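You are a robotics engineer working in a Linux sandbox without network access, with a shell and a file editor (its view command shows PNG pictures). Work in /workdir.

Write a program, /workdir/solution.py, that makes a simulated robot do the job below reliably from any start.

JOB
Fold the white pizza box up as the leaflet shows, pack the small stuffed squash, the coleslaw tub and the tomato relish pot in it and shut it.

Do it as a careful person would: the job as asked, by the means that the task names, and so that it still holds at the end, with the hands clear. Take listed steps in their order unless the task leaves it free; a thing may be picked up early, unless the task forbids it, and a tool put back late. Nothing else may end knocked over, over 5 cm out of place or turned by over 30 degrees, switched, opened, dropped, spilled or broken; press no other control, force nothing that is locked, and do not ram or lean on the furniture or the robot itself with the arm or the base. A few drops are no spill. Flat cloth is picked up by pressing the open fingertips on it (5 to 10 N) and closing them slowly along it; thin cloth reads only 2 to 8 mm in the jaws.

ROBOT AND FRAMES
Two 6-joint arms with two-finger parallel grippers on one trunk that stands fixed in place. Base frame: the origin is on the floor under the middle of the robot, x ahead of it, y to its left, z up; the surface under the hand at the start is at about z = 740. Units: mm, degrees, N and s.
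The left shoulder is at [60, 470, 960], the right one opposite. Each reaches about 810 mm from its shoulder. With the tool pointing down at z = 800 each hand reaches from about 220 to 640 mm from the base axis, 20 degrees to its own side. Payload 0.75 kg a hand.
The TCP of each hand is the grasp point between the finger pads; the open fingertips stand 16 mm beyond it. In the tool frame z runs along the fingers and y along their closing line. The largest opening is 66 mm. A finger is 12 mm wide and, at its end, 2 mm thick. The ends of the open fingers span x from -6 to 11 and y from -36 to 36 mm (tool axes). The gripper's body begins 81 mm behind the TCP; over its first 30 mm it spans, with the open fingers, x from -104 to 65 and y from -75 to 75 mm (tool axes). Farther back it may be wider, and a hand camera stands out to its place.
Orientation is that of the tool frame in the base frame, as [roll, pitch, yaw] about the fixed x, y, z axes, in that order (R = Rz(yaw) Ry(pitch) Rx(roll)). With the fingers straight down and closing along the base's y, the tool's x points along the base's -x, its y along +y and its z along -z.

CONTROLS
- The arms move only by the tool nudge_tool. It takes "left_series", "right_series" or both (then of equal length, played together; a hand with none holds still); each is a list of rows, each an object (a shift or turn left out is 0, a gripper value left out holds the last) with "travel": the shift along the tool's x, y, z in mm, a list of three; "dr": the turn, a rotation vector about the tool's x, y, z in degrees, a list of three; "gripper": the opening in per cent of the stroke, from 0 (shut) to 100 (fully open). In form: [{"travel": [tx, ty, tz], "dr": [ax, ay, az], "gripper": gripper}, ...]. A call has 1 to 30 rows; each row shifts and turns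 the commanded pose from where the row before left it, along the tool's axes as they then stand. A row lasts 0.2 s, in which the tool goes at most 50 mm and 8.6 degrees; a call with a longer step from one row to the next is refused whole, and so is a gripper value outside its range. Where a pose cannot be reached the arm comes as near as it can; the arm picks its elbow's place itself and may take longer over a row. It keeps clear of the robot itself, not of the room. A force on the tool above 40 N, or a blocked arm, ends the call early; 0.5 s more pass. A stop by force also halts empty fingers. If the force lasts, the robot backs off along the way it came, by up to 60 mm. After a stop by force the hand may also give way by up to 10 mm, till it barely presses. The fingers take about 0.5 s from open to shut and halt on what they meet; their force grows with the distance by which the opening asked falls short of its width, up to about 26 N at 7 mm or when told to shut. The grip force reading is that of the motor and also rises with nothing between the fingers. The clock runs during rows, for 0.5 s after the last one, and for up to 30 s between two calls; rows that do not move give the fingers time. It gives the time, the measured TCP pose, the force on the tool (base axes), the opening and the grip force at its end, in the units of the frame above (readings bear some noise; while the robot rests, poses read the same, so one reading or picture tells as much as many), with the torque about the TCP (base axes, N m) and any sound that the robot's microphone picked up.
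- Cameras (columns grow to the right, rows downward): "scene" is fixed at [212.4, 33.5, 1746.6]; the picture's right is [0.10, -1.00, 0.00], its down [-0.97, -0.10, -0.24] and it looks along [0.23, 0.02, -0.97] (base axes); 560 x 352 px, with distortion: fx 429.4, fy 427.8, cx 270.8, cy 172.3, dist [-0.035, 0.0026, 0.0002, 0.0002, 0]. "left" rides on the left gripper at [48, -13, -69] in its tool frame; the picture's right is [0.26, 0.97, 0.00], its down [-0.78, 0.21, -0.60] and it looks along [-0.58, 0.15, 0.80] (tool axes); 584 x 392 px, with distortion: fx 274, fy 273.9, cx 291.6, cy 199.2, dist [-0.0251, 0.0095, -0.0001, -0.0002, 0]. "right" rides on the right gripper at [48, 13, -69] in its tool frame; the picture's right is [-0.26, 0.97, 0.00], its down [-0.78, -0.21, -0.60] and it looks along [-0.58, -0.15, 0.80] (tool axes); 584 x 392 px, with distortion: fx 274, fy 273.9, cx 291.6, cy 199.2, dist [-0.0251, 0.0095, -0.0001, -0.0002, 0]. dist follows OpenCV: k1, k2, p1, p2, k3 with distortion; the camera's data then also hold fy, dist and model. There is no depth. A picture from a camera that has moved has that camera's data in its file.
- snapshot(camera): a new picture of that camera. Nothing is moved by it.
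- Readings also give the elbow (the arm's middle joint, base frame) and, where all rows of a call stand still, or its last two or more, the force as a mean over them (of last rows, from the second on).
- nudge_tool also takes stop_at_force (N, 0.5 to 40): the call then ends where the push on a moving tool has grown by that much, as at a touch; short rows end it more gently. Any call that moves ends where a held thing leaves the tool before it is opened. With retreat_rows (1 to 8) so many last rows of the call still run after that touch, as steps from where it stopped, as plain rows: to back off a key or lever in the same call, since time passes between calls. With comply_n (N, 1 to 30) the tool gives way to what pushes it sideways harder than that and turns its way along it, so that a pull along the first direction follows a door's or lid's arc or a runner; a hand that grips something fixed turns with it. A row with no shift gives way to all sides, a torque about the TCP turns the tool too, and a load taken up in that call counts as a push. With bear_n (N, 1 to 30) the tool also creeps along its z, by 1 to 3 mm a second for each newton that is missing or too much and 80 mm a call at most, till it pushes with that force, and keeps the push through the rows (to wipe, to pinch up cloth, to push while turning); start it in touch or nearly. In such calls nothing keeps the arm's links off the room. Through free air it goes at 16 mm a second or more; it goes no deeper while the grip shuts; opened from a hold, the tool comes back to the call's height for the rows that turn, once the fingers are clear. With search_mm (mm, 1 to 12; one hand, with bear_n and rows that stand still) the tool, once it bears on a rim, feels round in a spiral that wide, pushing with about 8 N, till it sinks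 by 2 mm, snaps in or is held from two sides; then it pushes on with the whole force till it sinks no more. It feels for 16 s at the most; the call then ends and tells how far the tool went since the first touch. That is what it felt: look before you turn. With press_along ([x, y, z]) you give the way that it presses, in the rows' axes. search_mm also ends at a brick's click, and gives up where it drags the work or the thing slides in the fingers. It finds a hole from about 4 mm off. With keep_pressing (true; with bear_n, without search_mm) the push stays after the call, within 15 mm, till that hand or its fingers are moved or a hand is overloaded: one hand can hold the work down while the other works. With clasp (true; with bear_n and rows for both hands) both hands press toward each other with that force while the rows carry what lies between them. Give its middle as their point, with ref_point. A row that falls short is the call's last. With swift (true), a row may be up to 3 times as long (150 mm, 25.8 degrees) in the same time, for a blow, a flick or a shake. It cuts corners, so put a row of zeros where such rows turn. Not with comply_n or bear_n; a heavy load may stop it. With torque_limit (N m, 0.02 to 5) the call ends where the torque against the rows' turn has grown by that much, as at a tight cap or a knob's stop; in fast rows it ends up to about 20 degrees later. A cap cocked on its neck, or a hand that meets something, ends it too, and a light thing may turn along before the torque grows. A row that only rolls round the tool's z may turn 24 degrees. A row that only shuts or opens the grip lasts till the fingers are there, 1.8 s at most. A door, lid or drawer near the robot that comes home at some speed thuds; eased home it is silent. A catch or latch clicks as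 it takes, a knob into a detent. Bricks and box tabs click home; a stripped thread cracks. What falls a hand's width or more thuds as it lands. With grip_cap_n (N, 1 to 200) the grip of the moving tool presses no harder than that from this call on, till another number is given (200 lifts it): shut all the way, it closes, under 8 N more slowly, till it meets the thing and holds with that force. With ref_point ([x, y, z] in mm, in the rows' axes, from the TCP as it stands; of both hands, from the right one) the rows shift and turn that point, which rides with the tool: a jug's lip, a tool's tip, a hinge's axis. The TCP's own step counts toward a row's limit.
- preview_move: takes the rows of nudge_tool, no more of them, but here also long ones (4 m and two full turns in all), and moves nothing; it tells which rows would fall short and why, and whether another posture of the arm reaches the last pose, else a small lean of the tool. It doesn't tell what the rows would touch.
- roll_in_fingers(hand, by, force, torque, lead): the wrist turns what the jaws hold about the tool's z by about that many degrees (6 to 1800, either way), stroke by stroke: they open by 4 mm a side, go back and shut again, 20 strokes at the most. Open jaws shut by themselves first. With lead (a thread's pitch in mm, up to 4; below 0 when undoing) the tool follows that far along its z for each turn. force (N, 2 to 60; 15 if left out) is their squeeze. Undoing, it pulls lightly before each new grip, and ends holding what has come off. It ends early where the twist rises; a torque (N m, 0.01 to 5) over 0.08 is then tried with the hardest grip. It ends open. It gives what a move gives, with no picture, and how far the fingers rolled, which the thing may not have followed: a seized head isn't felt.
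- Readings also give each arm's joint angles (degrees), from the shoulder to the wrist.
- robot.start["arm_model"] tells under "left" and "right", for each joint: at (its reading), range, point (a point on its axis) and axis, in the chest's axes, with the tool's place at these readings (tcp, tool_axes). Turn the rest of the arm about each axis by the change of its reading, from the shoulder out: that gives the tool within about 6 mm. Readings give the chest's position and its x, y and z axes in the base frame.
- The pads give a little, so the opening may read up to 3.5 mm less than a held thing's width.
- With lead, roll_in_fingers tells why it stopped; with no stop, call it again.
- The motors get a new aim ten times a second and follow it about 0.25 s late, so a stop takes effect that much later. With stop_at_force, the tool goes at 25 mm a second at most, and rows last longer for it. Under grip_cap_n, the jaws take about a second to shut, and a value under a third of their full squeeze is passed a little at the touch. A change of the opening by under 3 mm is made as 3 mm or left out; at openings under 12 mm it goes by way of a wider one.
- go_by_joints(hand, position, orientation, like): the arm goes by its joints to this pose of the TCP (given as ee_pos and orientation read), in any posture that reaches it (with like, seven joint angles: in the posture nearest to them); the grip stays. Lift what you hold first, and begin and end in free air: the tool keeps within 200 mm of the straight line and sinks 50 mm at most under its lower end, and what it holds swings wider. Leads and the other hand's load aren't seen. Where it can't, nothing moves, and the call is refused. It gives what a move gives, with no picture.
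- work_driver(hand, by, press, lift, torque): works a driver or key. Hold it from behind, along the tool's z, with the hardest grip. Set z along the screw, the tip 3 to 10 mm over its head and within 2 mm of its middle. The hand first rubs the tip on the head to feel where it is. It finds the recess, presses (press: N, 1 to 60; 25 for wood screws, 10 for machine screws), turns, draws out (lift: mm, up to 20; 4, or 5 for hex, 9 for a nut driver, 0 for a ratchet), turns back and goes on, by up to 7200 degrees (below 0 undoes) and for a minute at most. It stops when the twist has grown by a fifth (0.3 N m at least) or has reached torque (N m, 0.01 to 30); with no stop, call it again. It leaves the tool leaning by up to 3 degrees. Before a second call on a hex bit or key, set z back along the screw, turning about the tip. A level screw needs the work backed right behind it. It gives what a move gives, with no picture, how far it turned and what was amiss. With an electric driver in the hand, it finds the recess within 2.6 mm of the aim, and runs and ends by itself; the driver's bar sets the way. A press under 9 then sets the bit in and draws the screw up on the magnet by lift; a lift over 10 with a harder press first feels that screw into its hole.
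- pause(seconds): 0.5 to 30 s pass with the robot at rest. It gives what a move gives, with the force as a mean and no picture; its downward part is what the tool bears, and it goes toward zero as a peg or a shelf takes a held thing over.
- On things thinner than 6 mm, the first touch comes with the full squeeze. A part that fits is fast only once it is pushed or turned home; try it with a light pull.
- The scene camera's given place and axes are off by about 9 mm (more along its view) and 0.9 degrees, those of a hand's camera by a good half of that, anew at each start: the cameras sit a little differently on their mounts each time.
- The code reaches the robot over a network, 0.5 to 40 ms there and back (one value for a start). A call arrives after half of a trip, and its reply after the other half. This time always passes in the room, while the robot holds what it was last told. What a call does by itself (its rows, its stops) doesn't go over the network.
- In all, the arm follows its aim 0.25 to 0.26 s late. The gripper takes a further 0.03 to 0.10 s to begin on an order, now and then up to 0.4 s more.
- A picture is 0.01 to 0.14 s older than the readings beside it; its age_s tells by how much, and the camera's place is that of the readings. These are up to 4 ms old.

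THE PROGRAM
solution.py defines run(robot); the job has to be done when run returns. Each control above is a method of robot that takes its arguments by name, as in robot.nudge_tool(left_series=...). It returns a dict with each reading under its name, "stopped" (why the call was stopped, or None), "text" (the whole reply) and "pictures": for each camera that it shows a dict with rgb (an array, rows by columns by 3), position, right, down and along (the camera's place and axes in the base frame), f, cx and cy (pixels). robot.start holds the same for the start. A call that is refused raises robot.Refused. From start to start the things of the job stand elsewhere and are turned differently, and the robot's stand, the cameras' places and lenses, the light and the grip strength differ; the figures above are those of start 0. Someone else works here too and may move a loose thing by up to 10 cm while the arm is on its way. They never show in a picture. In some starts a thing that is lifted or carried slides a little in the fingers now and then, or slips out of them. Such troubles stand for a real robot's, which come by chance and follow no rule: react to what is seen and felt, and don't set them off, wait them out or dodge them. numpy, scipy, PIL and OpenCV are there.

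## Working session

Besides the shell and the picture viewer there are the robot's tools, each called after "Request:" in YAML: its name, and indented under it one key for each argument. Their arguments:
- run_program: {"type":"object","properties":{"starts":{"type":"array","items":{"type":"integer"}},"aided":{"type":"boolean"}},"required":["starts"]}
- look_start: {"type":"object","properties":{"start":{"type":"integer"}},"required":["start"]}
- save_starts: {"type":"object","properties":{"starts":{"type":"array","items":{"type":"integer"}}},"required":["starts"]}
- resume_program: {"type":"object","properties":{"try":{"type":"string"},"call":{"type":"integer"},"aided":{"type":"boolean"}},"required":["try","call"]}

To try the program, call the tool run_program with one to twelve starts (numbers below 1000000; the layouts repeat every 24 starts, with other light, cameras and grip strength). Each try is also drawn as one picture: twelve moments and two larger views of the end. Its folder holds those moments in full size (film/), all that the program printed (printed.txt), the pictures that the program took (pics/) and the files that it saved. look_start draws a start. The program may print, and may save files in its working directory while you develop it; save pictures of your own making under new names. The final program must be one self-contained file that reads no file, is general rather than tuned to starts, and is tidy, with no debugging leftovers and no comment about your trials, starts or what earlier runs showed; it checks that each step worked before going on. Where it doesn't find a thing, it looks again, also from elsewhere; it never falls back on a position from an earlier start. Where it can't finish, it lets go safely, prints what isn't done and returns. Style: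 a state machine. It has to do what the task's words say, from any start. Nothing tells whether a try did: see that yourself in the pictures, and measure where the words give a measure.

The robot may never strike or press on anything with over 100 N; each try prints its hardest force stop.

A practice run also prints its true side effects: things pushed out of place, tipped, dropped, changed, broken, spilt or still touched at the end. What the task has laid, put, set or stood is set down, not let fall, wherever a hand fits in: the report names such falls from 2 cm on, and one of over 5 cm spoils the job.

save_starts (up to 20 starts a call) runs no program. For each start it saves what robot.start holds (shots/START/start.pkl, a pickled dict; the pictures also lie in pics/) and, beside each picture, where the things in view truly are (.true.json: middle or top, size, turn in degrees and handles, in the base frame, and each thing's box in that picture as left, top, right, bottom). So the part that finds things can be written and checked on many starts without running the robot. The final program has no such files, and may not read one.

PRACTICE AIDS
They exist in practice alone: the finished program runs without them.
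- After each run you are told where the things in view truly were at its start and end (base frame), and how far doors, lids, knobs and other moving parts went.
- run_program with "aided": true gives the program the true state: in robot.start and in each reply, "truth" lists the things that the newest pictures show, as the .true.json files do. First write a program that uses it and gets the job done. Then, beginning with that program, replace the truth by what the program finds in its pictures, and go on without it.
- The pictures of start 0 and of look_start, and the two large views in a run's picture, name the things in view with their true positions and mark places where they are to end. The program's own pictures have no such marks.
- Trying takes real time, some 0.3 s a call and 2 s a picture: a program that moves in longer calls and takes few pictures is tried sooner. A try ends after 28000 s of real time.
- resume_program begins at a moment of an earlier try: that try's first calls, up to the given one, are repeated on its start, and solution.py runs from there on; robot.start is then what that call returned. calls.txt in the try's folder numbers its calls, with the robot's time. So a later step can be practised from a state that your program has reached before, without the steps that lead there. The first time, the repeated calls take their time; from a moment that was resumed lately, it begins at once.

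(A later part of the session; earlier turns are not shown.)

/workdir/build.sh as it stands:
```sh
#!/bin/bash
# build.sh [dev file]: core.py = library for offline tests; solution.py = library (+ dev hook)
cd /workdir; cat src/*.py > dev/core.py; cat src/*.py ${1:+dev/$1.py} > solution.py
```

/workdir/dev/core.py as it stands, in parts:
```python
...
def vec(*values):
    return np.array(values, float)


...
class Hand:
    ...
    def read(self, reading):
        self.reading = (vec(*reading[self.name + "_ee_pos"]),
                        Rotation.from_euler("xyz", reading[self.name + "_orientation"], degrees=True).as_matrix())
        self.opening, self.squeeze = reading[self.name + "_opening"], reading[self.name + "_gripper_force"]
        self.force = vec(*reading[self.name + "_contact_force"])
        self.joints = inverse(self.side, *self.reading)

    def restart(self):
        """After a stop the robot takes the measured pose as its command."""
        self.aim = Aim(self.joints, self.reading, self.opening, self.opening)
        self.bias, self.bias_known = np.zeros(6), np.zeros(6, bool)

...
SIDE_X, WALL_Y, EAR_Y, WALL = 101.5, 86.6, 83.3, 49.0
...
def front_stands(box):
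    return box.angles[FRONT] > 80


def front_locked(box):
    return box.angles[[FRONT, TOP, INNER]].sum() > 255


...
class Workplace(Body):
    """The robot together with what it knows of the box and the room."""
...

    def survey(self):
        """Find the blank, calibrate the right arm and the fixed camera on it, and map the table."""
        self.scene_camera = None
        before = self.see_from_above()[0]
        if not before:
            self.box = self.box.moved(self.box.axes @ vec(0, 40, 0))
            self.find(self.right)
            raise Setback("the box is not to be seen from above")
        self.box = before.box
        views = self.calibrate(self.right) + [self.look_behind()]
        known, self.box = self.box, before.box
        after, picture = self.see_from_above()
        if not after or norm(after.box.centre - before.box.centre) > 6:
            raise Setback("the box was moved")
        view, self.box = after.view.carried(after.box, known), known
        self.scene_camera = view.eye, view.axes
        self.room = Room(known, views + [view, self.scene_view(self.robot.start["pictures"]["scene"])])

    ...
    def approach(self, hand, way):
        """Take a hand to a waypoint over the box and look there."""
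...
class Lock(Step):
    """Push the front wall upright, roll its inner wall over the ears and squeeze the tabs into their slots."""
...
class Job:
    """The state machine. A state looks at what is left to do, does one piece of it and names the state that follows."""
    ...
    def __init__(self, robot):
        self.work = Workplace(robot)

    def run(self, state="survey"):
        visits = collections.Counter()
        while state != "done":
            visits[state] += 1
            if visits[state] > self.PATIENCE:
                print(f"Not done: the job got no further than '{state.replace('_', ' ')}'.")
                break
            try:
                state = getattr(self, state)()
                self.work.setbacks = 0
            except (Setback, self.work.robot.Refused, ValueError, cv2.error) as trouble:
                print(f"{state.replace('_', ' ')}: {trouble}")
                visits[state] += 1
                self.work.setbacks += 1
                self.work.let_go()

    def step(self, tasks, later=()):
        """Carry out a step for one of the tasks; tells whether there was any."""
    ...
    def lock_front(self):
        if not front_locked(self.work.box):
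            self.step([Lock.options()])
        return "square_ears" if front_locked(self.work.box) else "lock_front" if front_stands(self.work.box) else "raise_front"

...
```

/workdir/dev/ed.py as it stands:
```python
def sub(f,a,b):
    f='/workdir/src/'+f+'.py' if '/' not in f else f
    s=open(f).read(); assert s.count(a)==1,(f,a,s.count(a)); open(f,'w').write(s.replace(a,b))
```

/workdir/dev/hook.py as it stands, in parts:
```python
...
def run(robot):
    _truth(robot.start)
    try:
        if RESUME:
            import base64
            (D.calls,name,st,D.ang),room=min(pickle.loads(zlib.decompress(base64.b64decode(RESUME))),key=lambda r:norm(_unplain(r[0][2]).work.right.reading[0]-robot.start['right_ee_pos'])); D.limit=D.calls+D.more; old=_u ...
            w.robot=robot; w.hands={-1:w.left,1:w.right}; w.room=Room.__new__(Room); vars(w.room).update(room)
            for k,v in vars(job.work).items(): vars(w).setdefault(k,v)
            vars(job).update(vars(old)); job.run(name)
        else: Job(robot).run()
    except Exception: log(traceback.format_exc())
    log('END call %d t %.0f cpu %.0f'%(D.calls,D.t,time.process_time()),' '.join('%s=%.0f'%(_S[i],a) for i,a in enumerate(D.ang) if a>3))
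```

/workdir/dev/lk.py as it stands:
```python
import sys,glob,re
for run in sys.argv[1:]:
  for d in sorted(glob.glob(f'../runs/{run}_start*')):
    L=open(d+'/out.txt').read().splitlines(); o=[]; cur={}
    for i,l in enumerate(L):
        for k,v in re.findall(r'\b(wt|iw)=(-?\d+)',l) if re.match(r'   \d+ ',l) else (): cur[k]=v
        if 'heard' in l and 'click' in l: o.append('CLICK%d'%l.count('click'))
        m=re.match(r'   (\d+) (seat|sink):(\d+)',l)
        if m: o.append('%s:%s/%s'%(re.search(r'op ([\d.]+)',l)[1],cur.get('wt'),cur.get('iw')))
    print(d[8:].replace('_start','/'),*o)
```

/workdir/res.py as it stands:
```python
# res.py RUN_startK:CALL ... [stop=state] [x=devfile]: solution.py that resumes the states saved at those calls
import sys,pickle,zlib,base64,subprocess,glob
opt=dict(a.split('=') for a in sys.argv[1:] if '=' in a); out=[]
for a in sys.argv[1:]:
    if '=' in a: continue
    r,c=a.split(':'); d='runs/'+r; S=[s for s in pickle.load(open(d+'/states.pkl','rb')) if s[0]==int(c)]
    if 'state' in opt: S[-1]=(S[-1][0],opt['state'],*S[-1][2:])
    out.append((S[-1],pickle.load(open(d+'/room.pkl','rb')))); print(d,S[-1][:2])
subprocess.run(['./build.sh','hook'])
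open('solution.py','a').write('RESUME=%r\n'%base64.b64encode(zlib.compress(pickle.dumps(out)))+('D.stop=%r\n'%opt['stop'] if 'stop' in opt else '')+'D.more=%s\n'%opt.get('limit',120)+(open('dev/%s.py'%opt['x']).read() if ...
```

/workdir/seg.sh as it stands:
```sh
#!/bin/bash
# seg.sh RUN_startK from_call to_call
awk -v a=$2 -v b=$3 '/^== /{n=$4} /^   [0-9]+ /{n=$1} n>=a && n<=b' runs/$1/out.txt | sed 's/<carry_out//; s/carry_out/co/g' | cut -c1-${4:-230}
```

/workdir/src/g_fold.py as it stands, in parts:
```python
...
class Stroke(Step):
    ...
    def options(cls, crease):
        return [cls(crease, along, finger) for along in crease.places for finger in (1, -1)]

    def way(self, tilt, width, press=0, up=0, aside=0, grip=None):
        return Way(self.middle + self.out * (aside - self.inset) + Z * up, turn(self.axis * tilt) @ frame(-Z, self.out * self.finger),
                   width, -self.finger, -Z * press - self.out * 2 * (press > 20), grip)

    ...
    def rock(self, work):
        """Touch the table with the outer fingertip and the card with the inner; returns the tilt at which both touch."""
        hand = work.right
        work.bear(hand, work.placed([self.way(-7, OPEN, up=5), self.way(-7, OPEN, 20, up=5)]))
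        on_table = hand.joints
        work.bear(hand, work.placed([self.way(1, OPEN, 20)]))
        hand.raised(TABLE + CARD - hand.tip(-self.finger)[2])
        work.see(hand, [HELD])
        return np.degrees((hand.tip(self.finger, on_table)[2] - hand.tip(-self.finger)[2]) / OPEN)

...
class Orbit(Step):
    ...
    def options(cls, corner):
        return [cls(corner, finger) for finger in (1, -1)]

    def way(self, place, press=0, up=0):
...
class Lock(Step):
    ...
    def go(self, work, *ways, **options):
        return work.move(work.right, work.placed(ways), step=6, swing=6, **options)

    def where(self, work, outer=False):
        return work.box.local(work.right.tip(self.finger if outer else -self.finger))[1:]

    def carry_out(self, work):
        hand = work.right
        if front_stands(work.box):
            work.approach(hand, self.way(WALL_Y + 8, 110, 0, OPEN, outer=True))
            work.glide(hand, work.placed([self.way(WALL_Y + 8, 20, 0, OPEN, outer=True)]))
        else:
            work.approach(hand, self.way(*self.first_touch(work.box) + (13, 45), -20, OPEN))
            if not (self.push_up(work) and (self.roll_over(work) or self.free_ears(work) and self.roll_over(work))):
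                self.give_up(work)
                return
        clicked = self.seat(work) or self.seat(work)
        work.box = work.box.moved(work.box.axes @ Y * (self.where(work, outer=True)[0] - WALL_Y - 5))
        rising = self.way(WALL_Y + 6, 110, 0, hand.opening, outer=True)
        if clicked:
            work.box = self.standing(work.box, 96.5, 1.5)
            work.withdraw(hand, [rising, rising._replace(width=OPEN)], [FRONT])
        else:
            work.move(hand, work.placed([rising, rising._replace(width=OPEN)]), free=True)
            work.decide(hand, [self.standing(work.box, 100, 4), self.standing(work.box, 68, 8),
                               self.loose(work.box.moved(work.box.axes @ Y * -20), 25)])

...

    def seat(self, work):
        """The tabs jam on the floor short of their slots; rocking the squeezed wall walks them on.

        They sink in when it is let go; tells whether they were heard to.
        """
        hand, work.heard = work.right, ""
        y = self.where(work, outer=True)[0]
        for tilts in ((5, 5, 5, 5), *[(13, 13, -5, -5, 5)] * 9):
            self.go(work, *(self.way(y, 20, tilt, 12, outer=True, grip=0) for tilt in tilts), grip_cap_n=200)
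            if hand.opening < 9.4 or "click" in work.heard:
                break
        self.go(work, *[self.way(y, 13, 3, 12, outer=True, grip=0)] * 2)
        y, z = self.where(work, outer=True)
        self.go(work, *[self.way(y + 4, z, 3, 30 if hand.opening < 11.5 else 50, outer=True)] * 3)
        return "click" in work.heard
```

```bash
cd /workdir/dev; python3 lk.py 099 101 | cut -c1-260; cat ../sum.py
```

```text
099/0 21.2:98/61 18.8:91/70 17.4:84/80 11.6:69/106 8.8:77/103 CLICK2 8.7:81/100 30.5:81/98
099/16 21.4:96/63 11.2:69/107 CLICK2 8.8:81/99 8.8:81/99 29.6:81/97
099/19 22.4:99/61 16.2:79/88 CLICK2 8.7:81/100 8.7:81/100 30.0:81/98
099/20 20.7:98/62 18.0:91/70 16.3:87/77 15.0:82/84 13.6:77/92 11.9:71/101 CLICK2 8.8:80/101 8.8:80/101 30.3:80/99
099/21 21.6:98/58 19.0:95/64 17.7:87/76 10.0:69/109 CLICK2 8.8:80/100 8.7:80/100 29.8:80/98
099/23 21.4:97/62 18.8:91/71 17.2:87/77 15.5:81/86 12.5:72/100 8.9:78/103 CLICK2 8.6:80/100 30.4:80/99
099/27 22.0:97/61 18.3:90/72 8.7:78/102 CLICK2 8.4:78/102 30.1:80/99
099/32 21.8:94/66 14.7:73/97 8.6:75/106 8.6:75/106 CLICK2 29.8:83/96
099/33 21.4:96/63 9.4:69/110 CLICK2 8.6:84/96 8.6:84/96 29.8:84/94
099/37 21.1:98/62 18.2:90/72 15.9:82/84 9.1:77/103 CLICK2 8.8:80/101 29.9:80/99
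099/46 21.2:98/60 18.7:93/68 11.5:69/105 CLICK2 8.6:84/96 8.6:84/96 29.9:84/94
099/6 21.5:95/65 8.9:73/107 8.5:75/105 CLICK2 30.3:83/96
101/11 22.0:96/63 8.6:70/110 CLICK2 8.6:80/100 29.5:80/98
101/13 20.1:96/63 17.1:89/74 9.5:69/109 8.7:79/102 8.7:79/102 CLICK2 29.6:83/96
101/14 22.6:97/62 19.2:90/72 16.8:82/85 8.8:79/102 CLICK2 8.7:80/102 30.3:80/98
101/2 22.2:94/66 14.0:72/99 8.8:76/104 8.8:78/104 CLICK2 29.5:82/97
101/20 23.5:97/63 20.1:89/74 12.9:70/102 8.8:75/105 8.5:77/105 CLICK2 30.3:82/97
101/22 19.9:96/63 11.8:70/104 8.7:78/102 CLICK2 8.7:81/100 29.7:81/97
101/23 20.5:97/62 18.2:92/69 17.5:87/76 16.2:81/85 12.9:72/101 CLICK2 8.9:80/101 8.6:80/101 30.4:80/98
101/27 20.8:98/61 17.7:91/71 11.5:70/104 8.7:76/104 8.4:76/104 CLICK2 30.4:83/96
101/4 21.8:98/62 8.6:67/113 8.4:69/113 30.4:81/71 8.5:71/109 8.4:71/109 30.5:71/109
101/5 21.1:98/61 18.3:91/70 16.7:84/80 9.9:69/109 8.8:77/103 CLICK2 8.6:80/101 29.7:80/99
101/50 21.6:96/64 CLICK2 8.6:80/100 8.6:80/100 29.9:80/98
101/8 22.0:97/62 13.4:71/101 8.8:76/105 8.6:76/105 CLICK2 30.1:83/96
# sum.py RUN [starts]: one short line for each state visit
import sys,glob,re
for d in sorted(glob.glob('runs/%s_start*'%sys.argv[1]),key=lambda d:int(d.split('start')[1])):
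    if sys.argv[2:] and d.split('start')[1] not in sys.argv[2:]: continue
    o=[]; last=None; cur=None
    for l in open(d+'/out.txt'):
        if l.startswith('=='):
            n,c=l.split()[1],l.split()[3]
            o.append((' %s'%n.upper().split('_')[-1] if n!=last else '')+'|'+c); last=n
        elif l.startswith(' STEP'):
            m=re.search(r"STEP (\w+) (.*) margin (\S+)",l); c=re.search(r"'crease': '(\w+)'",l); cur=c and c[1]
            if m[1]=='Clasp' or m[1]=='Press': cur='l'
            o.append((c and c[1] or m[1][:3])+('!'+m[3] if int(m[3])<25 else ''))
        elif l.startswith(' CARRY'): m=re.search(r'CARRY (\w).*-> \[(\S+?)\.\d (\S+?)\.\d\] (\S+)',l); o.append('>%s%s,%s,%s'%m.groups())
        elif l.startswith('  LOOK'):
            if 'FAILED' in l: o.append('?')
            else:
                m=re.search(r'err \[(\S+) (\S+)\] (\S+)',l)
                if m and 'scene' not in l and (max(abs(float(m[1])),abs(float(m[2])))>9 or abs(float(m[3]))>3): o.append('ERR(%s,%s,%s)'%m.groups())
                for n,a,t in re.findall(r'(\w+) (-?\d+)\((-?\d+)\)~',l):
                    if n==cur or abs(int(a)-int(t))>9: o.append(('%s=%s'%(n,t) if n!=cur else t) +('' if abs(int(a)-int(t))<5 else '[est %s]'%a)) if not o[-1].endswith(']') or n==cur else 0
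        elif l.startswith('  SPOT'):
            m=re.search(r'SPOT \d+ (\w).*? (\w\w)\w*( \w+)? (-?\d\.\d\d).*?(err \[(\S+) (\S+)\].*)?$',l.strip()); o.append('%s:%s%s'%(m[2],m[4][1:],'(%.0f,%.0f)'%(float(m[6]),float(m[7])) if m[5] else ''))
        elif l.startswith('  STOP'): o.append('S'+(re.search(r'at (\d+) N',l)[1] if ' N ' in l else 'h'))
        elif l.startswith('PRINT'): o.append('"'+l.split(':')[-1].strip()[:40]+'"')
        elif l.startswith('   heard'): o.append('<'+l[10:].strip()[:24]+'>')
        elif l.startswith(('END','Trace')): o.append('\n  '+l.strip())
    print(d.split('start')[1],' '.join(o).replace(' |','|'))
```

```bash
cd /workdir/dev; cat > _f.py <<'EOF'
from ed import sub
sub('g_fold','''        clicked = self.seat(work) or self.seat(work)
''','''        clicked = self.seat(work) or self.seat(work, self.ease_in) or self.seat(work, self.lever_in)
''')
sub('g_fold','''        hand = work.right
        if front_stands(work.box):
            work.approach(hand, self.way(WALL_Y + 8''','''        hand, work.heard = work.right, ""
        if front_stands(work.box):
            work.approach(hand, self.way(WALL_Y + 8''')
sub('g_fold','''    def seat(self, work):''','''    def seat(self, work, urge=None):''')
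sub('g_fold','''        hand, work.heard = work.right, ""
        y = self.where(work, outer=True)[0]
''','''        hand, y = work.right, self.where(work, outer=True)[0]
''')
sub('g_fold','''        self.go(work, *[self.way(y, 13, 3, 12, outer=True, grip=0)] * 2)
        y, z''','''        self.go(work, *[self.way(y, 13, 3, 12, outer=True, grip=0)] * 2)
        if urge and "click" not in work.heard:
            urge(work, y)
        y, z''')
s=open('/workdir/src/g_fold.py').read()
s+='''
    def ease_in(self, work, y):
        """Squeeze lightly and slide down, which draws the inner wall along."""
        self.go(work, *(self.way(y, z, 3, 12, outer=True, grip=0) for z in (16, 16, 14, 12, 10, 10, 10)), grip_cap_n=7)

    def lever_in(self, work, y):
        """Rock the squeezed wall farther than before."""
        for tilts in ((-5, -12, -12, 3), (12, 20, 20, 3)):
            if "click" not in work.heard:
                self.go(work, *(self.way(y, 13, tilt, 12, outer=True, grip=0) for tilt in tilts))
'''
open('/workdir/src/g_fold.py','w').write(s)
EOF
python3 _f.py; cd ..; python3 res.py 101_start4:376 stop=square_ears limit=90
```

```text
runs/101_start4 (376, 'lock_front')
```

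Request:
resume_program:
  try: "runs/101_start4"
  call: 376
  aided: true

```text
start 4: the program ran to its end; ended at 684 s after 39 calls; force stops 3, the hardest at 40 N; side effects: none; picture: runs/102_start4/film.png
truly, at the start (base frame, mm): white pizza box middle [427.0, -85.0, 741.0], turned 163.0 degrees; small stuffed squash middle [495.0, 248.0, 768.0], turned -71.0 degrees; white pizza box inside top [426.0, -87.0, 743.0], turned 163.0 degrees; coleslaw tub middle [381.0, 209.0, 769.0], turned -71.0 degrees; tomato relish pot middle [308.0, 185.0, 765.0], turned -71.0 degrees; white pizza box right side middle [307.0, -47.0, 741.0], turned to 0.0 degrees (shut 90.0, open 0.0); white pizza box right back ear middle [274.0, -153.0, 741.0], turned to 0.0 degrees (shut 90.0, open 0.0); white pizza box back wall middle [394.0, -191.0, 741.0], turned to -0.0 degrees (shut 90.0, open 0.0); white pizza box right front ear middle [340.0, 60.0, 741.0], turned to -0.0 degrees (shut 90.0, open 0.0); white pizza box front wall middle [460.0, 21.0, 741.0], turned to -0.0 degrees (shut 90.0, open 0.0); white pizza box wall top middle [469.0, 48.0, 741.0], turned to -0.0 degrees (shut 90.0, open 0.0); white pizza box right lid wing middle [250.0, -261.0, 741.0], turned to 0.0 degrees (shut 90.0, open 0.0); white pizza box lid middle [362.0, -292.0, 741.0], turned to 0.0 degrees (shut 90.0, open 0.0); white pizza box left side middle [547.0, -123.0, 741.0], turned to 0.0 degrees (shut 90.0, open 0.0); white pizza box inner wall middle [477.0, 74.0, 741.0], turned to -0.0 degrees (shut 90.0, open 0.0); white pizza box left back ear middle [514.0, -228.0, 741.0], turned to 0.0 degrees (shut 90.0, open 0.0)
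truly, at the end (base frame, mm): white pizza box middle [348.0, -184.0, 742.0], turned -159.0 degrees; small stuffed squash middle [495.0, 248.0, 768.0], turned -71.0 degrees; white pizza box inside top [349.0, -186.0, 743.0], turned -159.0 degrees; coleslaw tub middle [381.0, 209.0, 769.0], turned -71.0 degrees; tomato relish pot middle [308.0, 185.0, 765.0], turned -71.0 degrees; white pizza box wall top middle [318.0, -106.0, 791.0], turned to 83.2 degrees (shut 90.0, open 0.0); white pizza box inner wall middle [319.0, -110.0, 767.0], turned to 95.9 degrees (shut 90.0, open 0.0); white pizza box front wall middle [316.0, -103.0, 766.0], turned to 89.5 degrees (shut 90.0, open 0.0); white pizza box right front ear middle [251.0, -133.0, 766.0], turned to 89.6 degrees (shut 90.0, open 0.0); white pizza box left front ear middle [385.0, -80.0, 766.0], turned to 89.6 degrees (shut 90.0, open 0.0); white pizza box right side middle [254.0, -221.0, 766.0], turned to 90.3 degrees (shut 90.0, open 0.0); white pizza box left side middle [443.0, -147.0, 766.0], turned to 90.1 degrees (shut 90.0, open 0.0); white pizza box right back ear middle [312.0, -298.0, 766.0], turned to 69.0 degrees (shut 90.0, open 0.0); white pizza box left back ear middle [453.0, -243.0, 766.0], turned to 69.5 degrees (shut 90.0, open 0.0); white pizza box back wall middle [389.0, -288.0, 742.0], turned to -0.0 degrees (shut 90.0, open 0.0); white pizza box lid middle [428.0, -386.0, 741.0], turned to 0.0 degrees (shut 90.0, open 0.0)
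truly, parts that move: white pizza box right side turns from 90 (shut) to 0 (open) degrees: 0 at the start, 0 to 148.2 on the way, 90.3 at the end; white pizza box right back ear turns from 90 (shut) to 0 (open) degrees: 0 at the start, -28.3 to 124 on the way, 69 at the end; white pizza box back wall turns from 90 (shut) to 0 (open) degrees: -0 at the start, -1.1 to 1 on the way, -0 at the end; white pizza box right front ear turns from 90 (shut) to 0 (open) degrees: -0 at the start, -27.9 to 105.3 on the way, 89.6 at the end; white pizza box front wall turns from 90 (shut) to 0 (open) degrees: -0 at the start, -0.2 to 90.4 on the way, 89.5 at the end; white pizza box wall top turns from 90 (shut) to 0 (open) degrees: -0 at the start, -0.1 to 137.9 on the way, 83.2 at the end; white pizza box right lid wing turns from 90 (shut) to 0 (open) degrees: 0 at the start, 0 to 0.2 on the way, 0.2 at the end; white pizza box lid turns from 90 (shut) to 0 (open) degrees: 0 at the start, -0.6 to 0.2 on the way, 0 at the end
```

```bash
cd /workdir; ./seg.sh 102_start4 408 440 190
```

```text
   408 roll_over:1766 r e [0.0 0.0 0.0] tip [-12.5 65.8 14.5] F [0.5 1.1 0.6] op 23.9/4 iw=60 box 345,-186 22
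   409 roll_over:1766 r e [-2.5 -4.8 -3.5] tip [-12.6 66.5 14.5] F [-2.4 -2.6 7.1] op 22.6/28 iw=63 box 345,-185 22
   410 seat:1812 r e [0.4 -3.1 -1.6] tip [-13.1 88.5 18.8] F [0.1 0.8 0.1] op 22.4/28 wt=96 box 346,-182 21 z743 t1
   411 seat:1812 r e [-0.3 0.5 -0.9] tip [-12.2 88.7 19.0] F [3.7 3.7 -1.0] op 8.8/24 fw=90 wt=71 iw=109 box 347,-185 22
   412 seat:1815 r e [1.6 0.8 5.3] tip [-13.0 88.2 18.2] F [-6.2 -5.3 12.4] op 8.6/24 wt=74 iw=107 box 348,-184 21
   heard: click, click
   413 seat:1819 r e [-1.7 -1.6 -2.4] tip [-16.6 90.6 15.7] F [3.2 2.9 -2.8] op 30.4/0 wt=83 iw=96 box 348,-184 21
   414 withdraw:1336 r e [0.4 -1.5 -3.4] tip [-14.5 90.2 106.6] F [5.1 2.9 -1.7] op 66.0/0 box 348,-184 21
  LOOK 4 right 66 0.85 blur 1.1 moved [3.9 1.9] -0.3 err [0.7 1.2] 0.7 rise 0.8 [0.1 0.1] 0.1s
== square_ears call 415 t 684 cpu 3 angles ns=89 fs=90 nfe=89 ffe=89 nbe=69 fbe=69 fw=90 wt=83 iw=96
END call 415 t 684 cpu 3 ns=90 fs=90 nfe=90 ffe=90 nbe=69 fbe=70 fw=90 wt=83 iw=96
```

```bash
cd /workdir; ./seg.sh 101_start4 376 388 190 | grep -E "STEP|LOOK"; cat > dev/x_seat.py <<'EOF'
def _lf(s):
    w=s.work; w.right.read(w.robot.start); w.right.restart(); w.box=w.box._replace(centre=vec(348,-189,740),yaw=21); w.heard=''
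    D.box=w.box
    L=Lock(-10,1)
    log('RESULT',L.seat(w,L.ease_in) or log('NEXT') or L.seat(w,L.lever_in))
    return 'done'
Job.lock_front=_lf
EOF
python3 res.py 101_start4:376 stop=square_ears limit=90 x=x_seat
```

```text
  LOOK 81 right 21 0.64 blur 1.2 moved [1.7 1.7] 0.0 err [1.2 3.3] 0.8 rise 1.5 [-0.0 0.1] nfe 83(80)~1.7 iw 2(-0)~2.5 0.6s
  LOOK 82 right 21 0.69 blur 1.2 moved [4.4 -2.0] 0.6 err [-0.1 3.3] 0.3 rise 0.3 [-0.0 0.1] nfe 82(80)~1.8 iw 1(-0)~2.5 0.6s
 STEP Lock {'x': -10, 'finger': 1} margin 39 at [327.8 -139.0] 21 cpu 1.5
  LOOK 83 right 63 0.85 blur 1.9 moved [-0.8 -1.0] 0.4 err [-0.9 2.3] 0.7 rise 0.9 [0.1 -0.1] 0.1s
runs/101_start4 (376, 'lock_front')
```

Request:
resume_program:
  try: "runs/101_start4"
  call: 417
  aided: true

```text
start 4: the program ran to its end; ended at 695 s after 4 calls; force stops 0; side effects: none; picture: runs/103_start4/film.png
truly, at the start (base frame, mm): white pizza box middle [427.0, -85.0, 741.0], turned 163.0 degrees; small stuffed squash middle [495.0, 248.0, 768.0], turned -71.0 degrees; white pizza box inside top [426.0, -87.0, 743.0], turned 163.0 degrees; coleslaw tub middle [381.0, 209.0, 769.0], turned -71.0 degrees; tomato relish pot middle [308.0, 185.0, 765.0], turned -71.0 degrees; white pizza box right side middle [307.0, -47.0, 741.0], turned to 0.0 degrees (shut 90.0, open 0.0); white pizza box right back ear middle [274.0, -153.0, 741.0], turned to 0.0 degrees (shut 90.0, open 0.0); white pizza box back wall middle [394.0, -191.0, 741.0], turned to -0.0 degrees (shut 90.0, open 0.0); white pizza box right front ear middle [340.0, 60.0, 741.0], turned to -0.0 degrees (shut 90.0, open 0.0); white pizza box front wall middle [460.0, 21.0, 741.0], turned to -0.0 degrees (shut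 90.0, open 0.0); white pizza box wall top middle [469.0, 48.0, 741.0], turned to -0.0 degrees (shut 90.0, open 0.0); white pizza box right lid wing middle [250.0, -261.0, 741.0], turned to 0.0 degrees (shut 90.0, open 0.0); white pizza box lid middle [362.0, -292.0, 741.0], turned to 0.0 degrees (shut 90.0, open 0.0); white pizza box left side middle [547.0, -123.0, 741.0], turned to 0.0 degrees (shut 90.0, open 0.0); white pizza box inner wall middle [477.0, 74.0, 741.0], turned to -0.0 degrees (shut 90.0, open 0.0); white pizza box left back ear middle [514.0, -228.0, 741.0], turned to 0.0 degrees (shut 90.0, open 0.0)
truly, at the end (base frame, mm): white pizza box middle [357.0, -184.0, 741.0], turned -159.0 degrees; small stuffed squash middle [495.0, 248.0, 768.0], turned -71.0 degrees; coleslaw tub middle [381.0, 209.0, 769.0], turned -71.0 degrees; tomato relish pot middle [308.0, 185.0, 765.0], turned -71.0 degrees; white pizza box inner wall middle [329.0, -109.0, 767.0], turned to 96.5 degrees (shut 90.0, open 0.0); white pizza box front wall middle [326.0, -103.0, 766.0], turned to 89.5 degrees (shut 90.0, open 0.0); white pizza box wall top middle [328.0, -106.0, 791.0], turned to 82.6 degrees (shut 90.0, open 0.0); white pizza box right side middle [262.0, -219.0, 766.0], turned to 90.4 degrees (shut 90.0, open 0.0); white pizza box left side middle [452.0, -148.0, 766.0], turned to 90.0 degrees (shut 90.0, open 0.0); white pizza box back wall middle [396.0, -288.0, 741.0], turned to 0.0 degrees (shut 90.0, open 0.0); white pizza box left back ear middle [460.0, -244.0, 766.0], turned to 69.3 degrees (shut 90.0, open 0.0); white pizza box lid middle [433.0, -387.0, 741.0], turned to -0.0 degrees (shut 90.0, open 0.0); white pizza box right lid wing middle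 [326.0, -431.0, 742.0], turned to 0.8 degrees (shut 90.0, open 0.0); white pizza box left lid wing middle [543.0, -350.0, 742.0], turned to 0.2 degrees (shut 90.0, open 0.0); cherry cheese board middle [424.0, 224.0, 745.0], turned -71.0 degrees; pizza box leaflet middle [714.0, -144.0, 873.0], turned -89.0 degrees
truly, parts that move: white pizza box right side turns from 90 (shut) to 0 (open) degrees: 0 at the start, 0 to 91.2 on the way, 90.4 at the end; white pizza box right back ear turns from 90 (shut) to 0 (open) degrees: 0 at the start, 0 to 69.2 on the way, 68.9 at the end; white pizza box back wall turns from 90 (shut) to 0 (open) degrees: -0 at the start, -0 to 1.6 on the way, 0 at the end; white pizza box right front ear turns from 90 (shut) to 0 (open) degrees: -0 at the start, -0 to 106.1 on the way, 89.6 at the end; white pizza box front wall turns from 90 (shut) to 0 (open) degrees: -0 at the start, -0 to 90.4 on the way, 89.5 at the end; white pizza box wall top turns from 90 (shut) to 0 (open) degrees: -0 at the start, -0 to 98.6 on the way, 82.6 at the end; white pizza box right lid wing turns from 90 (shut) to 0 (open) degrees: 0 at the start, 0 to 0.8 on the way, 0.8 at the end; white pizza box lid turns from 90 (shut) to 0 (open) degrees: 0 at the start, -0.1 to 0 on the way, -0 at the end
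```

```bash
cd /workdir; cut -c1-200 runs/103_start4/out.txt
```

```text
   377 seat:1812<_lf r e [1.3 -1.3 3.8] tip [-17.2 88.0 23.6] F [2.8 0.6 -1.6] op 8.4/33 ns=90 fs=90 nfe=90 ffe=90 nbe=69 fbe=69 fw=90 wt=71 iw=110 bw=2 box 356,-186 21 z746 t2
   378 seat:1815<_lf r e [1.4 -0.7 5.8] tip [-17.1 88.7 18.7] F [-3.4 -1.5 2.9] op 8.4/33 bw=0 box 356,-186 21 z743 t1
   379 ease_in:1824<seat r e [3.4 0.6 6.9] tip [-16.5 89.0 16.8] F [-1.5 -2.0 3.1] op 9.2/10 wt=79 iw=101 box 357,-184 21
   heard: click, click
   380 seat:1819<_lf r e [0.8 -1.1 2.5] tip [-19.4 91.9 19.3] F [3.0 2.0 -2.9] op 29.9/0 wt=83 iw=96 box 357,-184 21
RESULT True
END call 380 t 695 cpu 0 ns=90 fs=90 nfe=90 ffe=90 nbe=69 fbe=69 fw=90 wt=83 iw=96
```

```bash
cd /workdir/dev; cat > _f.py <<'EOF'
from ed import sub
s=open('/workdir/src/g_fold.py').read()
s=s[:s.index('\n    def ease_in')]
open('/workdir/src/g_fold.py','w').write(s)
sub('g_fold','''self.seat(work) or self.seat(work, self.ease_in) or self.seat(work, self.lever_in)''','''any(self.seat(work) for _ in range(3))''')
sub('g_fold','''    def seat(self, work, urge=None):''','''    def seat(self, work):''')
sub('g_fold','''        if urge and "click" not in work.heard:
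            urge(work, y)
''','''        if "click" not in work.heard:
            self.go(work, *(self.way(y, z, 3, 12, outer=True, grip=0) for z in (16, 16, 14, 12, 11, 11)), grip_cap_n=7)
''')
sub('g_fold','''        They sink in when it is let go; tells whether they were heard to.''','''        They sink in when the squeeze is eased; tells whether they were heard to.''')
sub('j_main','''        self.work = Workplace(robot)
''','''        self.work, self.visits = Workplace(robot), collections.Counter()
''')
sub('j_main','''        visits = collections.Counter()
        while state != "done":
            visits[state] += 1
            if visits[state] > self.PATIENCE:''','''        while state != "done":
            self.visits[state] += 1
            if self.visits[state] > self.PATIENCE:''')
sub('j_main','''                visits[state] += 1
                self.work.setbacks''','''                self.visits[state] += 1
                self.work.setbacks''')
sub('j_main','''        if not front_locked(self.work.box):
            self.step([Lock.options()])
        return "square_ears" if front_locked(self.work.box) else''','''        if not self.locked():
            self.step([Lock.options()])
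        return "square_ears" if self.locked() else''')
sub('j_main','''    def survey(self):''','''    def locked(self):
        """The front wall looks locked, and its tabs were heard to go in or have had many tries to."""
        return front_locked(self.work.box) and ("click" in self.work.heard or self.visits["lock_front"] > 6)

    def survey(self):''')
sub('/workdir/dev/hook.py',"vars(job).update(vars(old)); job.run(name)","job.work=w; job.run(name)")
EOF
python3 _f.py; cd ..; ./build.sh; ./seg.sh 101_start22 715 800 200 | head -120
```

```text
   716 park:436<enlist r e [-4.6 0.3 3.4] tip [-81.1 -384.0 253.4] F [2.7 -0.8 1.0] op 66.1/0 box 332,-148 11
   717 travel:430<aim l e [-8.3 -6.9 -4.0] tip [98.3 185.6 75.2] F [-2.2 3.7 1.0] op 66.1/0 box 332,-148 11
  SPOT 156 left squash 0.87 [452.5 84.1 751.0] 24 level 750.0 err [-9.5 0.1] 0
   719 home_in:408<take l e [2.2 -1.2 -0.4] tip [152.6 200.8 57.3] F [-1.6 4.1 1.3] op 66.1/0 box 332,-148 11
   720 home_in:412<take l e [-4.0 -2.2 -0.8] tip [146.5 199.9 56.9] F [0.1 0.6 0.9] op 66.1/0 box 332,-148 11
   721 home_in:412<take l e [0.6 1.9 -1.3] tip [150.9 204.1 56.4] F [2.2 -3.6 -1.2] op 66.1/0 box 332,-148 11
   722 take:2184 l e [0.5 0.2 2.2] tip [166.8 205.8 27.8] F [-2.4 4.7 1.2] op 66.1/0 box 332,-148 11
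   723 take:2185 l e [2.0 -1.4 0.9] tip [168.4 204.2 26.5] F [-1.0 3.9 2.8] op 55.4/6 squash 464,81,769 t0 B[173.3 199.6] box 332,-148 11
   724 carry:2191 l e [-1.1 2.2 -4.4] tip [81.4 120.8 76.0] F [-0.7 0.2 -3.1] op 55.4/7 squash 393,-17,817 t1 B[84.9 117.0] box 332,-148 11
  LOOK 157 scene 17 0.70 blur 9.6 moved [0.3 -0.7] 0.5 err [-1.8 0.4] 1.7 rise -0.1 [-1.0 0.5] wt 83(87)~1.9 nw 38(41)~4.5 fwg 39(40)~5.3 2.2s
   726 carry:2191 l e [0.3 -0.9 -1.7] tip [-45.5 -11.5 30.7] F [0.5 -1.8 -0.7] op 55.4/6 squash 292,-168,768 t2 B[-43.1 -12.0] box 332,-148 11
   727 carry:2191<set_down l e [0.4 -1.3 4.2] tip [-45.4 -11.9 23.6] F [0.3 -2.7 5.1] op 55.4/7 squash 292,-169,762 t2 B[-43.3 -13.0] box 332,-148 11
   728 set_down:2198 l e [0.3 -0.1 1.0] tip [-45.5 -10.7 20.4] F [0.0 -1.3 0.9] op 66.1/0 squash 291,-169,761 t0 B[-44.3 -12.8] box 332,-148 11
   729 co:2273<pack l e [0.5 0.9 -4.5] tip [-45.7 3.9 102.6] F [1.8 -9.0 -1.3] op 66.1/0 box 332,-148 11
== pack call 729 t 1197 cpu 71 angles ns=88 fs=87 nfe=90 ffe=89 nbe=95 fbe=97 fw=87 wt=83 iw=96 bw=51 l=31 nw=38 fwg=39 fl=103
   730 park:436<check_packing l e [-6.4 2.1 -1.7] tip [122.9 677.3 248.3] F [2.4 0.1 0.6] op 66.1/0 box 332,-148 11
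  SPOT 158 scene relish pot 0.58 [690.0 118.5 750.0] 0 level None err [307.0 296.5] -9
  SPOT 158 scene coleslaw tub 0.44 [693.0 109.5 750.0] 0 level None err [326.0 223.5] 18
  SPOT 158 scene squash 0.58 [291.5 3.5 750.0] 24 level None err [0.5 172.5] -77
== tuck_lid call 731 t 1202 cpu 71 angles ns=88 fs=87 nfe=90 ffe=89 nbe=95 fbe=97 fw=87 wt=83 iw=96 bw=51 l=31 nw=38 fwg=39 fl=103
 CARRY Slide [-55.0 83.6 28.0] [329.7 -147.3] 12 -> [341.7 -187.3] -78
   733 travel:430<approach r e [-2.2 3.7 -2.2] tip [-61.0 87.0 85.9] F [1.1 0.6 2.1] op 66.1/0 box 332,-148 11
  LOOK 159 right 27 0.72 blur 2.3 moved [-0.6 0.4] 0.2 err [-2.7 1.5] 1.3 rise -0.1 [-0.2 -0.0] wt 82(87)~2.0 bw 51(46)~2.0 nw 38(41)~6.0 fwg 39(40)~5.3 0.7s
   735 home_in:408<carry r e [-1.4 1.8 -2.5] tip [-61.1 85.6 59.5] F [0.2 0.5 2.0] op 24.1/0 box 332,-148 11
   736 home_in:412<carry r e [-0.2 -1.2 -1.6] tip [-59.9 82.5 60.4] F [2.3 3.7 -1.6] op 24.1/0 box 332,-148 11
   737 carry:1086<g r e [0.9 0.4 0.7] tip [-58.8 84.2 28.7] F [0.3 1.7 1.6] op 24.1/0 box 332,-148 11
   738 carry:1087<g r e [0.4 0.1 -0.5] tip [-58.3 87.1 27.6] F [-0.3 0.4 8.6] op 8.4/33 l=31 box 333,-150 12
   739 carry:1089<g r e [0.7 -4.8 -1.7] tip [-61.7 81.6 27.4] F [-4.1 -3.0 1.0] op 8.4/34 bw=45 squash 327,-159,761 t0 B[-43.7 -11.5] box 348,-199 -77
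   740 withdraw:1336<carry r e [4.1 -0.7 -0.9] tip [-61.3 80.7 87.1] F [0.1 1.7 -2.6] op 66.1/0 iw=91 box 347,-198 -77
  LOOK 160 right 31 0.75 blur 1.8 moved [7.2 0.6] 1.3 err [-4.5 -2.2] 0.4 rise 0.0 [-0.1 0.2] wt 82(88)~2.0 iw 96(91)~2.0 bw 51(45)~2.0 nw 38(41)~6.0 fwg 39(40)~5.3 0.7s
 CARRY Slide [-55.0 83.6 28.0] [343.8 -194.2] -77 -> [331.8 -194.2] -77
   742 travel:430<approach r e [1.5 0.1 1.4] tip [-58.5 81.1 89.4] F [0.4 -0.1 1.2] op 66.1/0 box 347,-198 -77
  LOOK 161 right 34 0.78 blur 1.3 moved [-0.7 0.3] -0.1 err [-5.1 -1.9] 0.3 rise 1.0 [0.1 0.3] wt 82(88)~2.0 iw 96(91)~2.0 bw 51(45)~2.0 nw 38(41)~6.0 fwg 39(40)~5.3 0.2s
   744 home_in:408<carry r e [0.4 -0.6 -1.4] tip [-60.2 80.9 60.6] F [-0.6 -0.5 0.8] op 24.1/0 box 347,-198 -77
   745 carry:1086<g r e [0.7 -0.1 2.1] tip [-59.8 81.3 30.1] F [-0.3 0.3 1.7] op 24.1/0 box 347,-198 -77
   746 carry:1087<g r e [0.5 -0.6 0.2] tip [-60.8 82.0 28.2] F [0.6 -1.8 7.3] op 8.4/33 wt=89 box 346,-199 -77
   747 carry:1089<g r e [1.0 4.7 -0.6] tip [-60.0 81.9 28.3] F [-2.4 5.5 -0.3] op 8.4/33 squash 319,-158,761 t0 B[-43.5 -10.5] box 339,-198 -77
   748 withdraw:1336<carry r e [-2.4 1.2 -2.9] tip [-63.4 78.3 85.1] F [-1.2 1.2 -2.3] op 66.1/0 box 339,-198 -77
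  LOOK 162 right 32 0.80 blur 1.7 moved [0.0 3.9] 0.1 err [-5.4 -2.3] 0.5 rise -0.2 [0.1 0.0] wt 82(89)~2.0 iw 96(90)~2.0 bw 51(45)~2.0 nw 38(41)~6.0 fwg 39(40)~5.3 0.3s
 STEP Clasp {} margin 23 at [335.6 -193.3] -76 cpu 2.8
   750 travel:430<approach r e [-0.2 -1.1 4.2] tip [180.4 -111.2 229.1] F [1.2 3.4 1.2] op 66.1/0 box 339,-198 -77
  LOOK 163 right 63 0.64 blur 2.0 moved [0.9 0.7] 0.0 err [-4.5 -1.5] 0.5 rise 1.3 [0.3 0.1] wt 82(89)~1.6 iw 96(90)~1.5 bw 51(45)~1.1 nw 38(41)~6.0 fwg 32(40)~2.1 1.2s
   752 travel:430 l e [5.0 -7.6 3.7] tip [-183.3 -120.6 228.7] F [-3.8 -0.3 0.3] op 66.1/0 tub 375,-231,762 t0 B[40.3 27.7] pot 312,-250,758 t0 B[44.6 -38.0] box 339,-198 -77
  LOOK 164 left FAILED box 339,-198 -77
   754 home_in:408 l e [0.3 -2.1 -1.6] tip [-146.0 -103.5 146.0] F [-4.1 0.6 0.3] op 0.0/26 box 339,-198 -77
   755 home_in:412 l e [1.0 0.3 -2.3] tip [-145.4 -101.1 145.3] F [5.9 -1.1 -0.8] op 0.0/26 box 339,-198 -77
   756 home_in:412 l e [-0.1 -0.2 -1.6] tip [-146.4 -101.7 146.0] F [6.3 -0.8 -0.9] op 0.0/26 box 339,-198 -77
   757 home_in:408 r e [-0.8 1.3 2.6] tip [140.8 -100.7 149.9] F [1.4 1.9 -0.1] op 0.0/26 box 339,-198 -77
   758 home_in:412 r e [-0.2 -1.2 -3.0] tip [141.4 -103.5 144.2] F [-0.6 -0.4 0.9] op 0.0/25 box 339,-198 -77
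   759 home_in:412 r e [0.3 0.4 3.2] tip [141.9 -101.6 150.4] F [-0.3 0.4 -2.8] op 0.0/26 box 339,-198 -77
   760 both:1957 l e [1.1 2.2 4.7] tip [-103.1 -86.6 154.1] F [-6.9 0.8 -0.2] op 0.0/26 r e [-4.7 -1.4 1.1] tip [110.3 -81.1 150.4] F [2.0 -3.3 1.2] op 0.0/26 nw=49 fwg=66 squash 318,-152,761 t0 B[-43
   761 both:1957 l e [2.5 -1.6 5.4] tip [-104.7 -20.3 136.3] F [-1.6 -0.3 1.2] op 0.0/26 r e [-10.5 -2.7 -0.2] tip [101.2 -12.8 130.7] F [0.2 -2.2 0.1] op 0.0/26 l=33 fwg=51 box 337,-193 -79
   762 both:1957 l e [3.5 -7.0 8.1] tip [-100.1 -15.5 133.9] F [-4.4 -1.5 1.4] op 0.0/25 r e [-11.0 -2.4 -0.1] tip [96.1 -2.3 125.5] F [-0.2 -2.3 0.7] op 0.0/26 box 337,-193 -79
   763 both:1957 l e [4.4 -7.0 8.2] tip [-95.7 -5.9 128.3] F [-5.0 -0.6 0.3] op 0.0/26 r e [-13.6 -2.4 0.2] tip [88.9 6.8 120.0] F [0.1 -2.7 0.1] op 0.0/26 box 337,-193 -79
   764 both:1957 l e [4.8 -8.1 9.8] tip [-91.7 1.9 123.9] F [-5.1 -1.8 -0.2] op 0.0/25 r e [-15.4 -3.6 -0.1] tip [82.6 13.9 113.8] F [0.1 -3.2 1.1] op 0.0/26 box 337,-193 -79
   765 both:1957 l e [4.7 -5.5 9.6] tip [-92.5 14.7 115.6] F [-5.6 -0.4 0.6] op 0.0/26 r e [-16.9 -3.7 -0.5] tip [80.6 24.1 105.2] F [0.9 -3.0 -0.1] op 0.0/26 box 337,-193 -79
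   766 both:1957 l e [5.7 -6.3 9.9] tip [-91.8 23.4 107.1] F [-5.0 -1.1 1.1] op 0.0/26 r e [-18.1 -2.8 -1.2] tip [78.9 34.3 95.8] F [0.0 -2.5 1.0] op 0.0/26 box 337,-193 -79
   767 both:1957 l e [6.5 -7.0 11.7] tip [-91.4 29.5 99.6] F [-5.3 -1.3 0.9] op 0.0/26 r e [-18.9 -2.4 0.6] tip [77.9 41.3 88.3] F [0.4 -3.5 0.8] op 0.0/26 box 337,-193 -79
   768 both:1957 l e [5.9 -7.3 10.0] tip [-92.0 32.0 88.3] F [-6.2 -1.3 1.3] op 0.0/26 r e [-20.1 -3.6 0.0] tip [76.6 42.9 78.1] F [0.3 -3.4 0.9] op 0.0/26 box 337,-193 -79
   769 both:1957 l e [6.9 -8.6 8.4] tip [-91.1 32.7 76.8] F [-5.1 -1.9 1.0] op 0.0/26 r e [-18.8 -3.3 0.1] tip [77.8 45.1 68.3] F [-0.4 -2.9 0.6] op 0.0/26 box 337,-193 -79
   770 both:1957 l e [7.1 -10.8 8.8] tip [-96.5 32.3 65.1] F [-5.0 -2.0 0.8] op 0.0/26 r e [-19.1 -1.5 0.2] tip [83.1 49.5 56.3] F [-0.4 -2.3 1.4] op 0.0/25 box 337,-193 -79
   771 both:1957 l e [6.9 -10.0 7.8] tip [-103.5 33.3 62.9] F [-7.1 -2.1 -0.5] op 0.0/26 r e [-17.2 -3.7 -4.1] tip [91.9 48.0 51.0] F [-0.5 -0.3 -2.1] op 0.0/26 box 337,-193 -79
   772 both:1957 l e [7.3 -10.4 7.6] tip [-109.7 33.0 62.4] F [-8.5 -2.3 1.0] op 0.0/26 r e [-18.5 -2.8 -1.8] tip [97.0 49.8 52.8] F [-0.5 0.5 -2.2] op 0.0/26 box 337,-193 -79
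   773 both:1957 l e [7.2 -9.4 8.2] tip [-110.5 35.5 53.1] F [-5.0 -2.1 1.0] op 0.0/25 r e [-19.0 0.9 7.3] tip [95.8 55.1 52.0] F [1.8 -9.8 19.0] op 0.0/26 tub 374,-227,762 t0 B[40.1 27.9] pot 310,-24
   774 both:1957 l e [6.2 -9.4 7.4] tip [-109.9 35.8 42.1] F [-6.7 -1.9 0.6] op 0.0/26 r e [-21.8 3.6 17.0] tip [94.8 54.7 51.5] F [3.3 -17.1 34.7] op 0.0/26 fs=91 squash 323,-150,761 t0 B[-44.3 -11.0
  STOP stopped in row 2 (right hand): the force on the tool passed its limit at 47 N (the readings are from after the
   775 both:1957 l e [0.0 0.0 0.0] tip [-111.4 34.4 34.8] F [4.6 1.6 -1.1] op 0.0/26 r e [0.0 0.0 0.0] tip [93.6 55.8 52.2] F [-1.0 2.3 8.3] op 0.0/0 ns=91 squash 327,-150,761 t0 B[-44.4 -10.3] tub 38
PRINT tuck lid: the lid would not come down
   776 let_go:447<run l e [0.6 -1.9 2.7] tip [-126.7 28.1 136.9] F [5.3 0.5 -1.3] op 66.1/0 squash 329,-159,761 t0 B[-45.2 -10.8] tub 384,-233,762 t0 B[38.6 27.6] pot 320,-251,758 t0 B[42.9 -38.8] box
   777 let_go:447<run r e [1.2 -7.7 -2.0] tip [88.1 45.6 149.5] F [-0.4 1.3 -2.8] op 66.1/0 fs=89 box 350,-202 -78
== tuck_lid call 777 t 1272 cpu 77 angles ns=88 fs=89 nfe=90 ffe=89 nbe=95 fbe=97 fw=90 wt=82 iw=96 bw=60 l=45 nw=38 fwg=32 fl=102
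   778 park:436<enlist l e [-0.3 -5.8 0.3] tip [-729.7 128.9 250.3] F [-0.0 3.3 1.0] op 66.1/0 box 350,-202 -78
 CARRY Slide [-55.0 83.6 28.0] [336.5 -194.0] -76 -> [324.5 -194.0] -76
   779 travel:430<approach r e [2.3 -10.8 -5.8] tip [-65.0 59.8 82.2] F [0.4 0.8 1.4] op 66.1/0 box 350,-202 -78
  LOOK 165 right 41 0.79 blur 1.2 moved [6.6 10.6] -1.2 err [-4.3 -0.7] 0.3 rise 0.2 [-0.1 -0.1] wt 82(89)~1.5 iw 96(90)~1.4 bw 60(46)~14.0 l 45(32)~14.0 nw 38(50)~6.0 fwg 32(50)~2.1 0.5s
   781 home_in:408<carry r e [4.7 3.7 0.5] tip [-55.1 86.4 62.5] F [1.5 -3.1 1.1] op 24.1/0 box 350,-202 -78
   782 home_in:412<carry r e [-3.7 -2.3 0.3] tip [-63.5 80.3 62.3] F [1.8 -3.5 0.7] op 24.1/0 box 350,-202 -78
   783 home_in:412<carry r e [0.6 0.6 0.4] tip [-59.2 83.1 62.4] F [2.2 -3.9 0.4] op 24.1/0 box 350,-202 -78
   784 carry:1086<g r e [-0.6 1.9 -1.2] tip [-60.3 84.3 26.9] F [-0.8 -0.2 1.3] op 24.1/0 box 350,-202 -78
   785 carry:1087<g r e [-0.2 2.2 -2.4] tip [-60.9 81.5 25.6] F [-3.8 5.9 6.1] op 8.4/33 wt=91 l=32 pot 322,-250,758 t0 B[42.4 -38.8] box 352,-201 -79
   786 carry:1089<g r e [-0.5 1.8 -3.6] tip [-59.9 82.2 25.5] F [-2.7 5.2 -3.0] op 8.4/34 squash 305,-155,761 t0 B[-46.1 -13.0] tub 363,-228,762 t0 B[38.1 27.1] pot 299,-246,758 t0 B[41.2 -39.3] box 3
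   787 withdraw:1336<carry r e [-0.7 0.4 0.2] tip [-60.1 80.8 88.2] F [-1.5 1.8 -3.0] op 66.1/0 iw=88 box 328,-197 -77
  LOOK 166 right 29 0.77 blur 2.3 moved [-1.2 2.2] -0.4 err [-5.0 -0.5] 0.1 rise 0.6 [-0.1 0.1] wt 82(91)~2.0 iw 96(88)~2.0 bw 60(45)~14.0 l 45(31)~14.0 nw 38(50)~6.0 fwg 32(50)~2.1 0.5s
 STEP Clasp {} margin 29 at [326.4 -192.3] -77 cpu 1.4
   789 travel:430<approach r e [0.9 0.2 7.5] tip [181.2 -109.5 232.5] F [1.5 2.8 0.6] op 66.1/0 box 328,-197 -77
  LOOK 167 right 100 0.76 blur 1.6 moved [-0.0 -1.6] -0.0 err [-5.0 -2.1] 0.1 rise 1.3 [0.4 0.3] wt 82(91)~1.6 iw 96(88)~1.5 bw 45(45)~1.0 l 32(31)~1.1 nw 38(50)~6.0 fwg 32(50)~1.3 1.0s
   791 travel:430 l e [-0.6 -12.1 4.4] tip [-190.2 -124.2 229.4] F [-3.5 0.2 -0.9] op 66.1/0 box 328,-197 -77
  LOOK 168 left 90 0.84 blur 1.8 moved [0.8 1.2] -0.0 err [-4.2 -0.9] 0.1 rise 1.2 [0.1 -0.1] wt 82(91)~1.7 iw 96(88)~1.6 nw 49(50)~1.0 fwg 32(50)~2.0 0.4s
   793 home_in:408 l e [1.7 -0.7 -0.7] tip [-140.7 -110.8 146.1] F [-4.1 1.5 0.5] op 0.0/26 box 328,-197 -77
   794 home_in:412 l e [0.1 -0.8 -4.7] tip [-142.3 -111.0 142.1] F [5.3 -0.3 -1.2] op 0.0/25 box 328,-197 -77
   795 home_in:412 l e [0.1 0.2 0.3] tip [-142.1 -110.0 147.1] F [5.4 -1.8 -1.7] op 0.0/26 box 328,-197 -77
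   796 home_in:408 r e [3.0 1.5 10.2] tip [143.2 -116.8 155.1] F [0.5 1.6 0.2] op 0.0/25 box 328,-197 -77
   797 home_in:412 r e [-1.1 -2.3 -4.7] tip [139.1 -121.0 140.1] F [0.8 0.5 2.3] op 0.0/24 box 328,-197 -77
   798 home_in:412 r e [-0.4 1.4 2.7] tip [139.9 -116.9 147.6] F [-0.9 0.0 -2.9] op 0.0/24 box 328,-197 -77
   799 both:1957 l e [2.3 0.7 4.0] tip [-109.2 -100.5 152.9] F [-6.2 0.4 0.8] op 0.0/26 r e [-3.0 -0.6 -2.8] tip [102.5 -102.3 145.7] F [2.7 -1.5 0.3] op 0.0/24 nw=80 fwg=81 box 328,-197 -77
   800 both:1957 l e [2.6 -2.1 4.7] tip [-107.3 -15.6 135.2] F [0.3 0.1 -1.5] op 0.0/26 r e [-9.8 -0.9 -7.5] tip [97.3 -18.5 123.0] F [2.5 -2.1 3.3] op 0.0/24 bw=69 l=44 fwg=89 squash 304,-154,763 t1 
```

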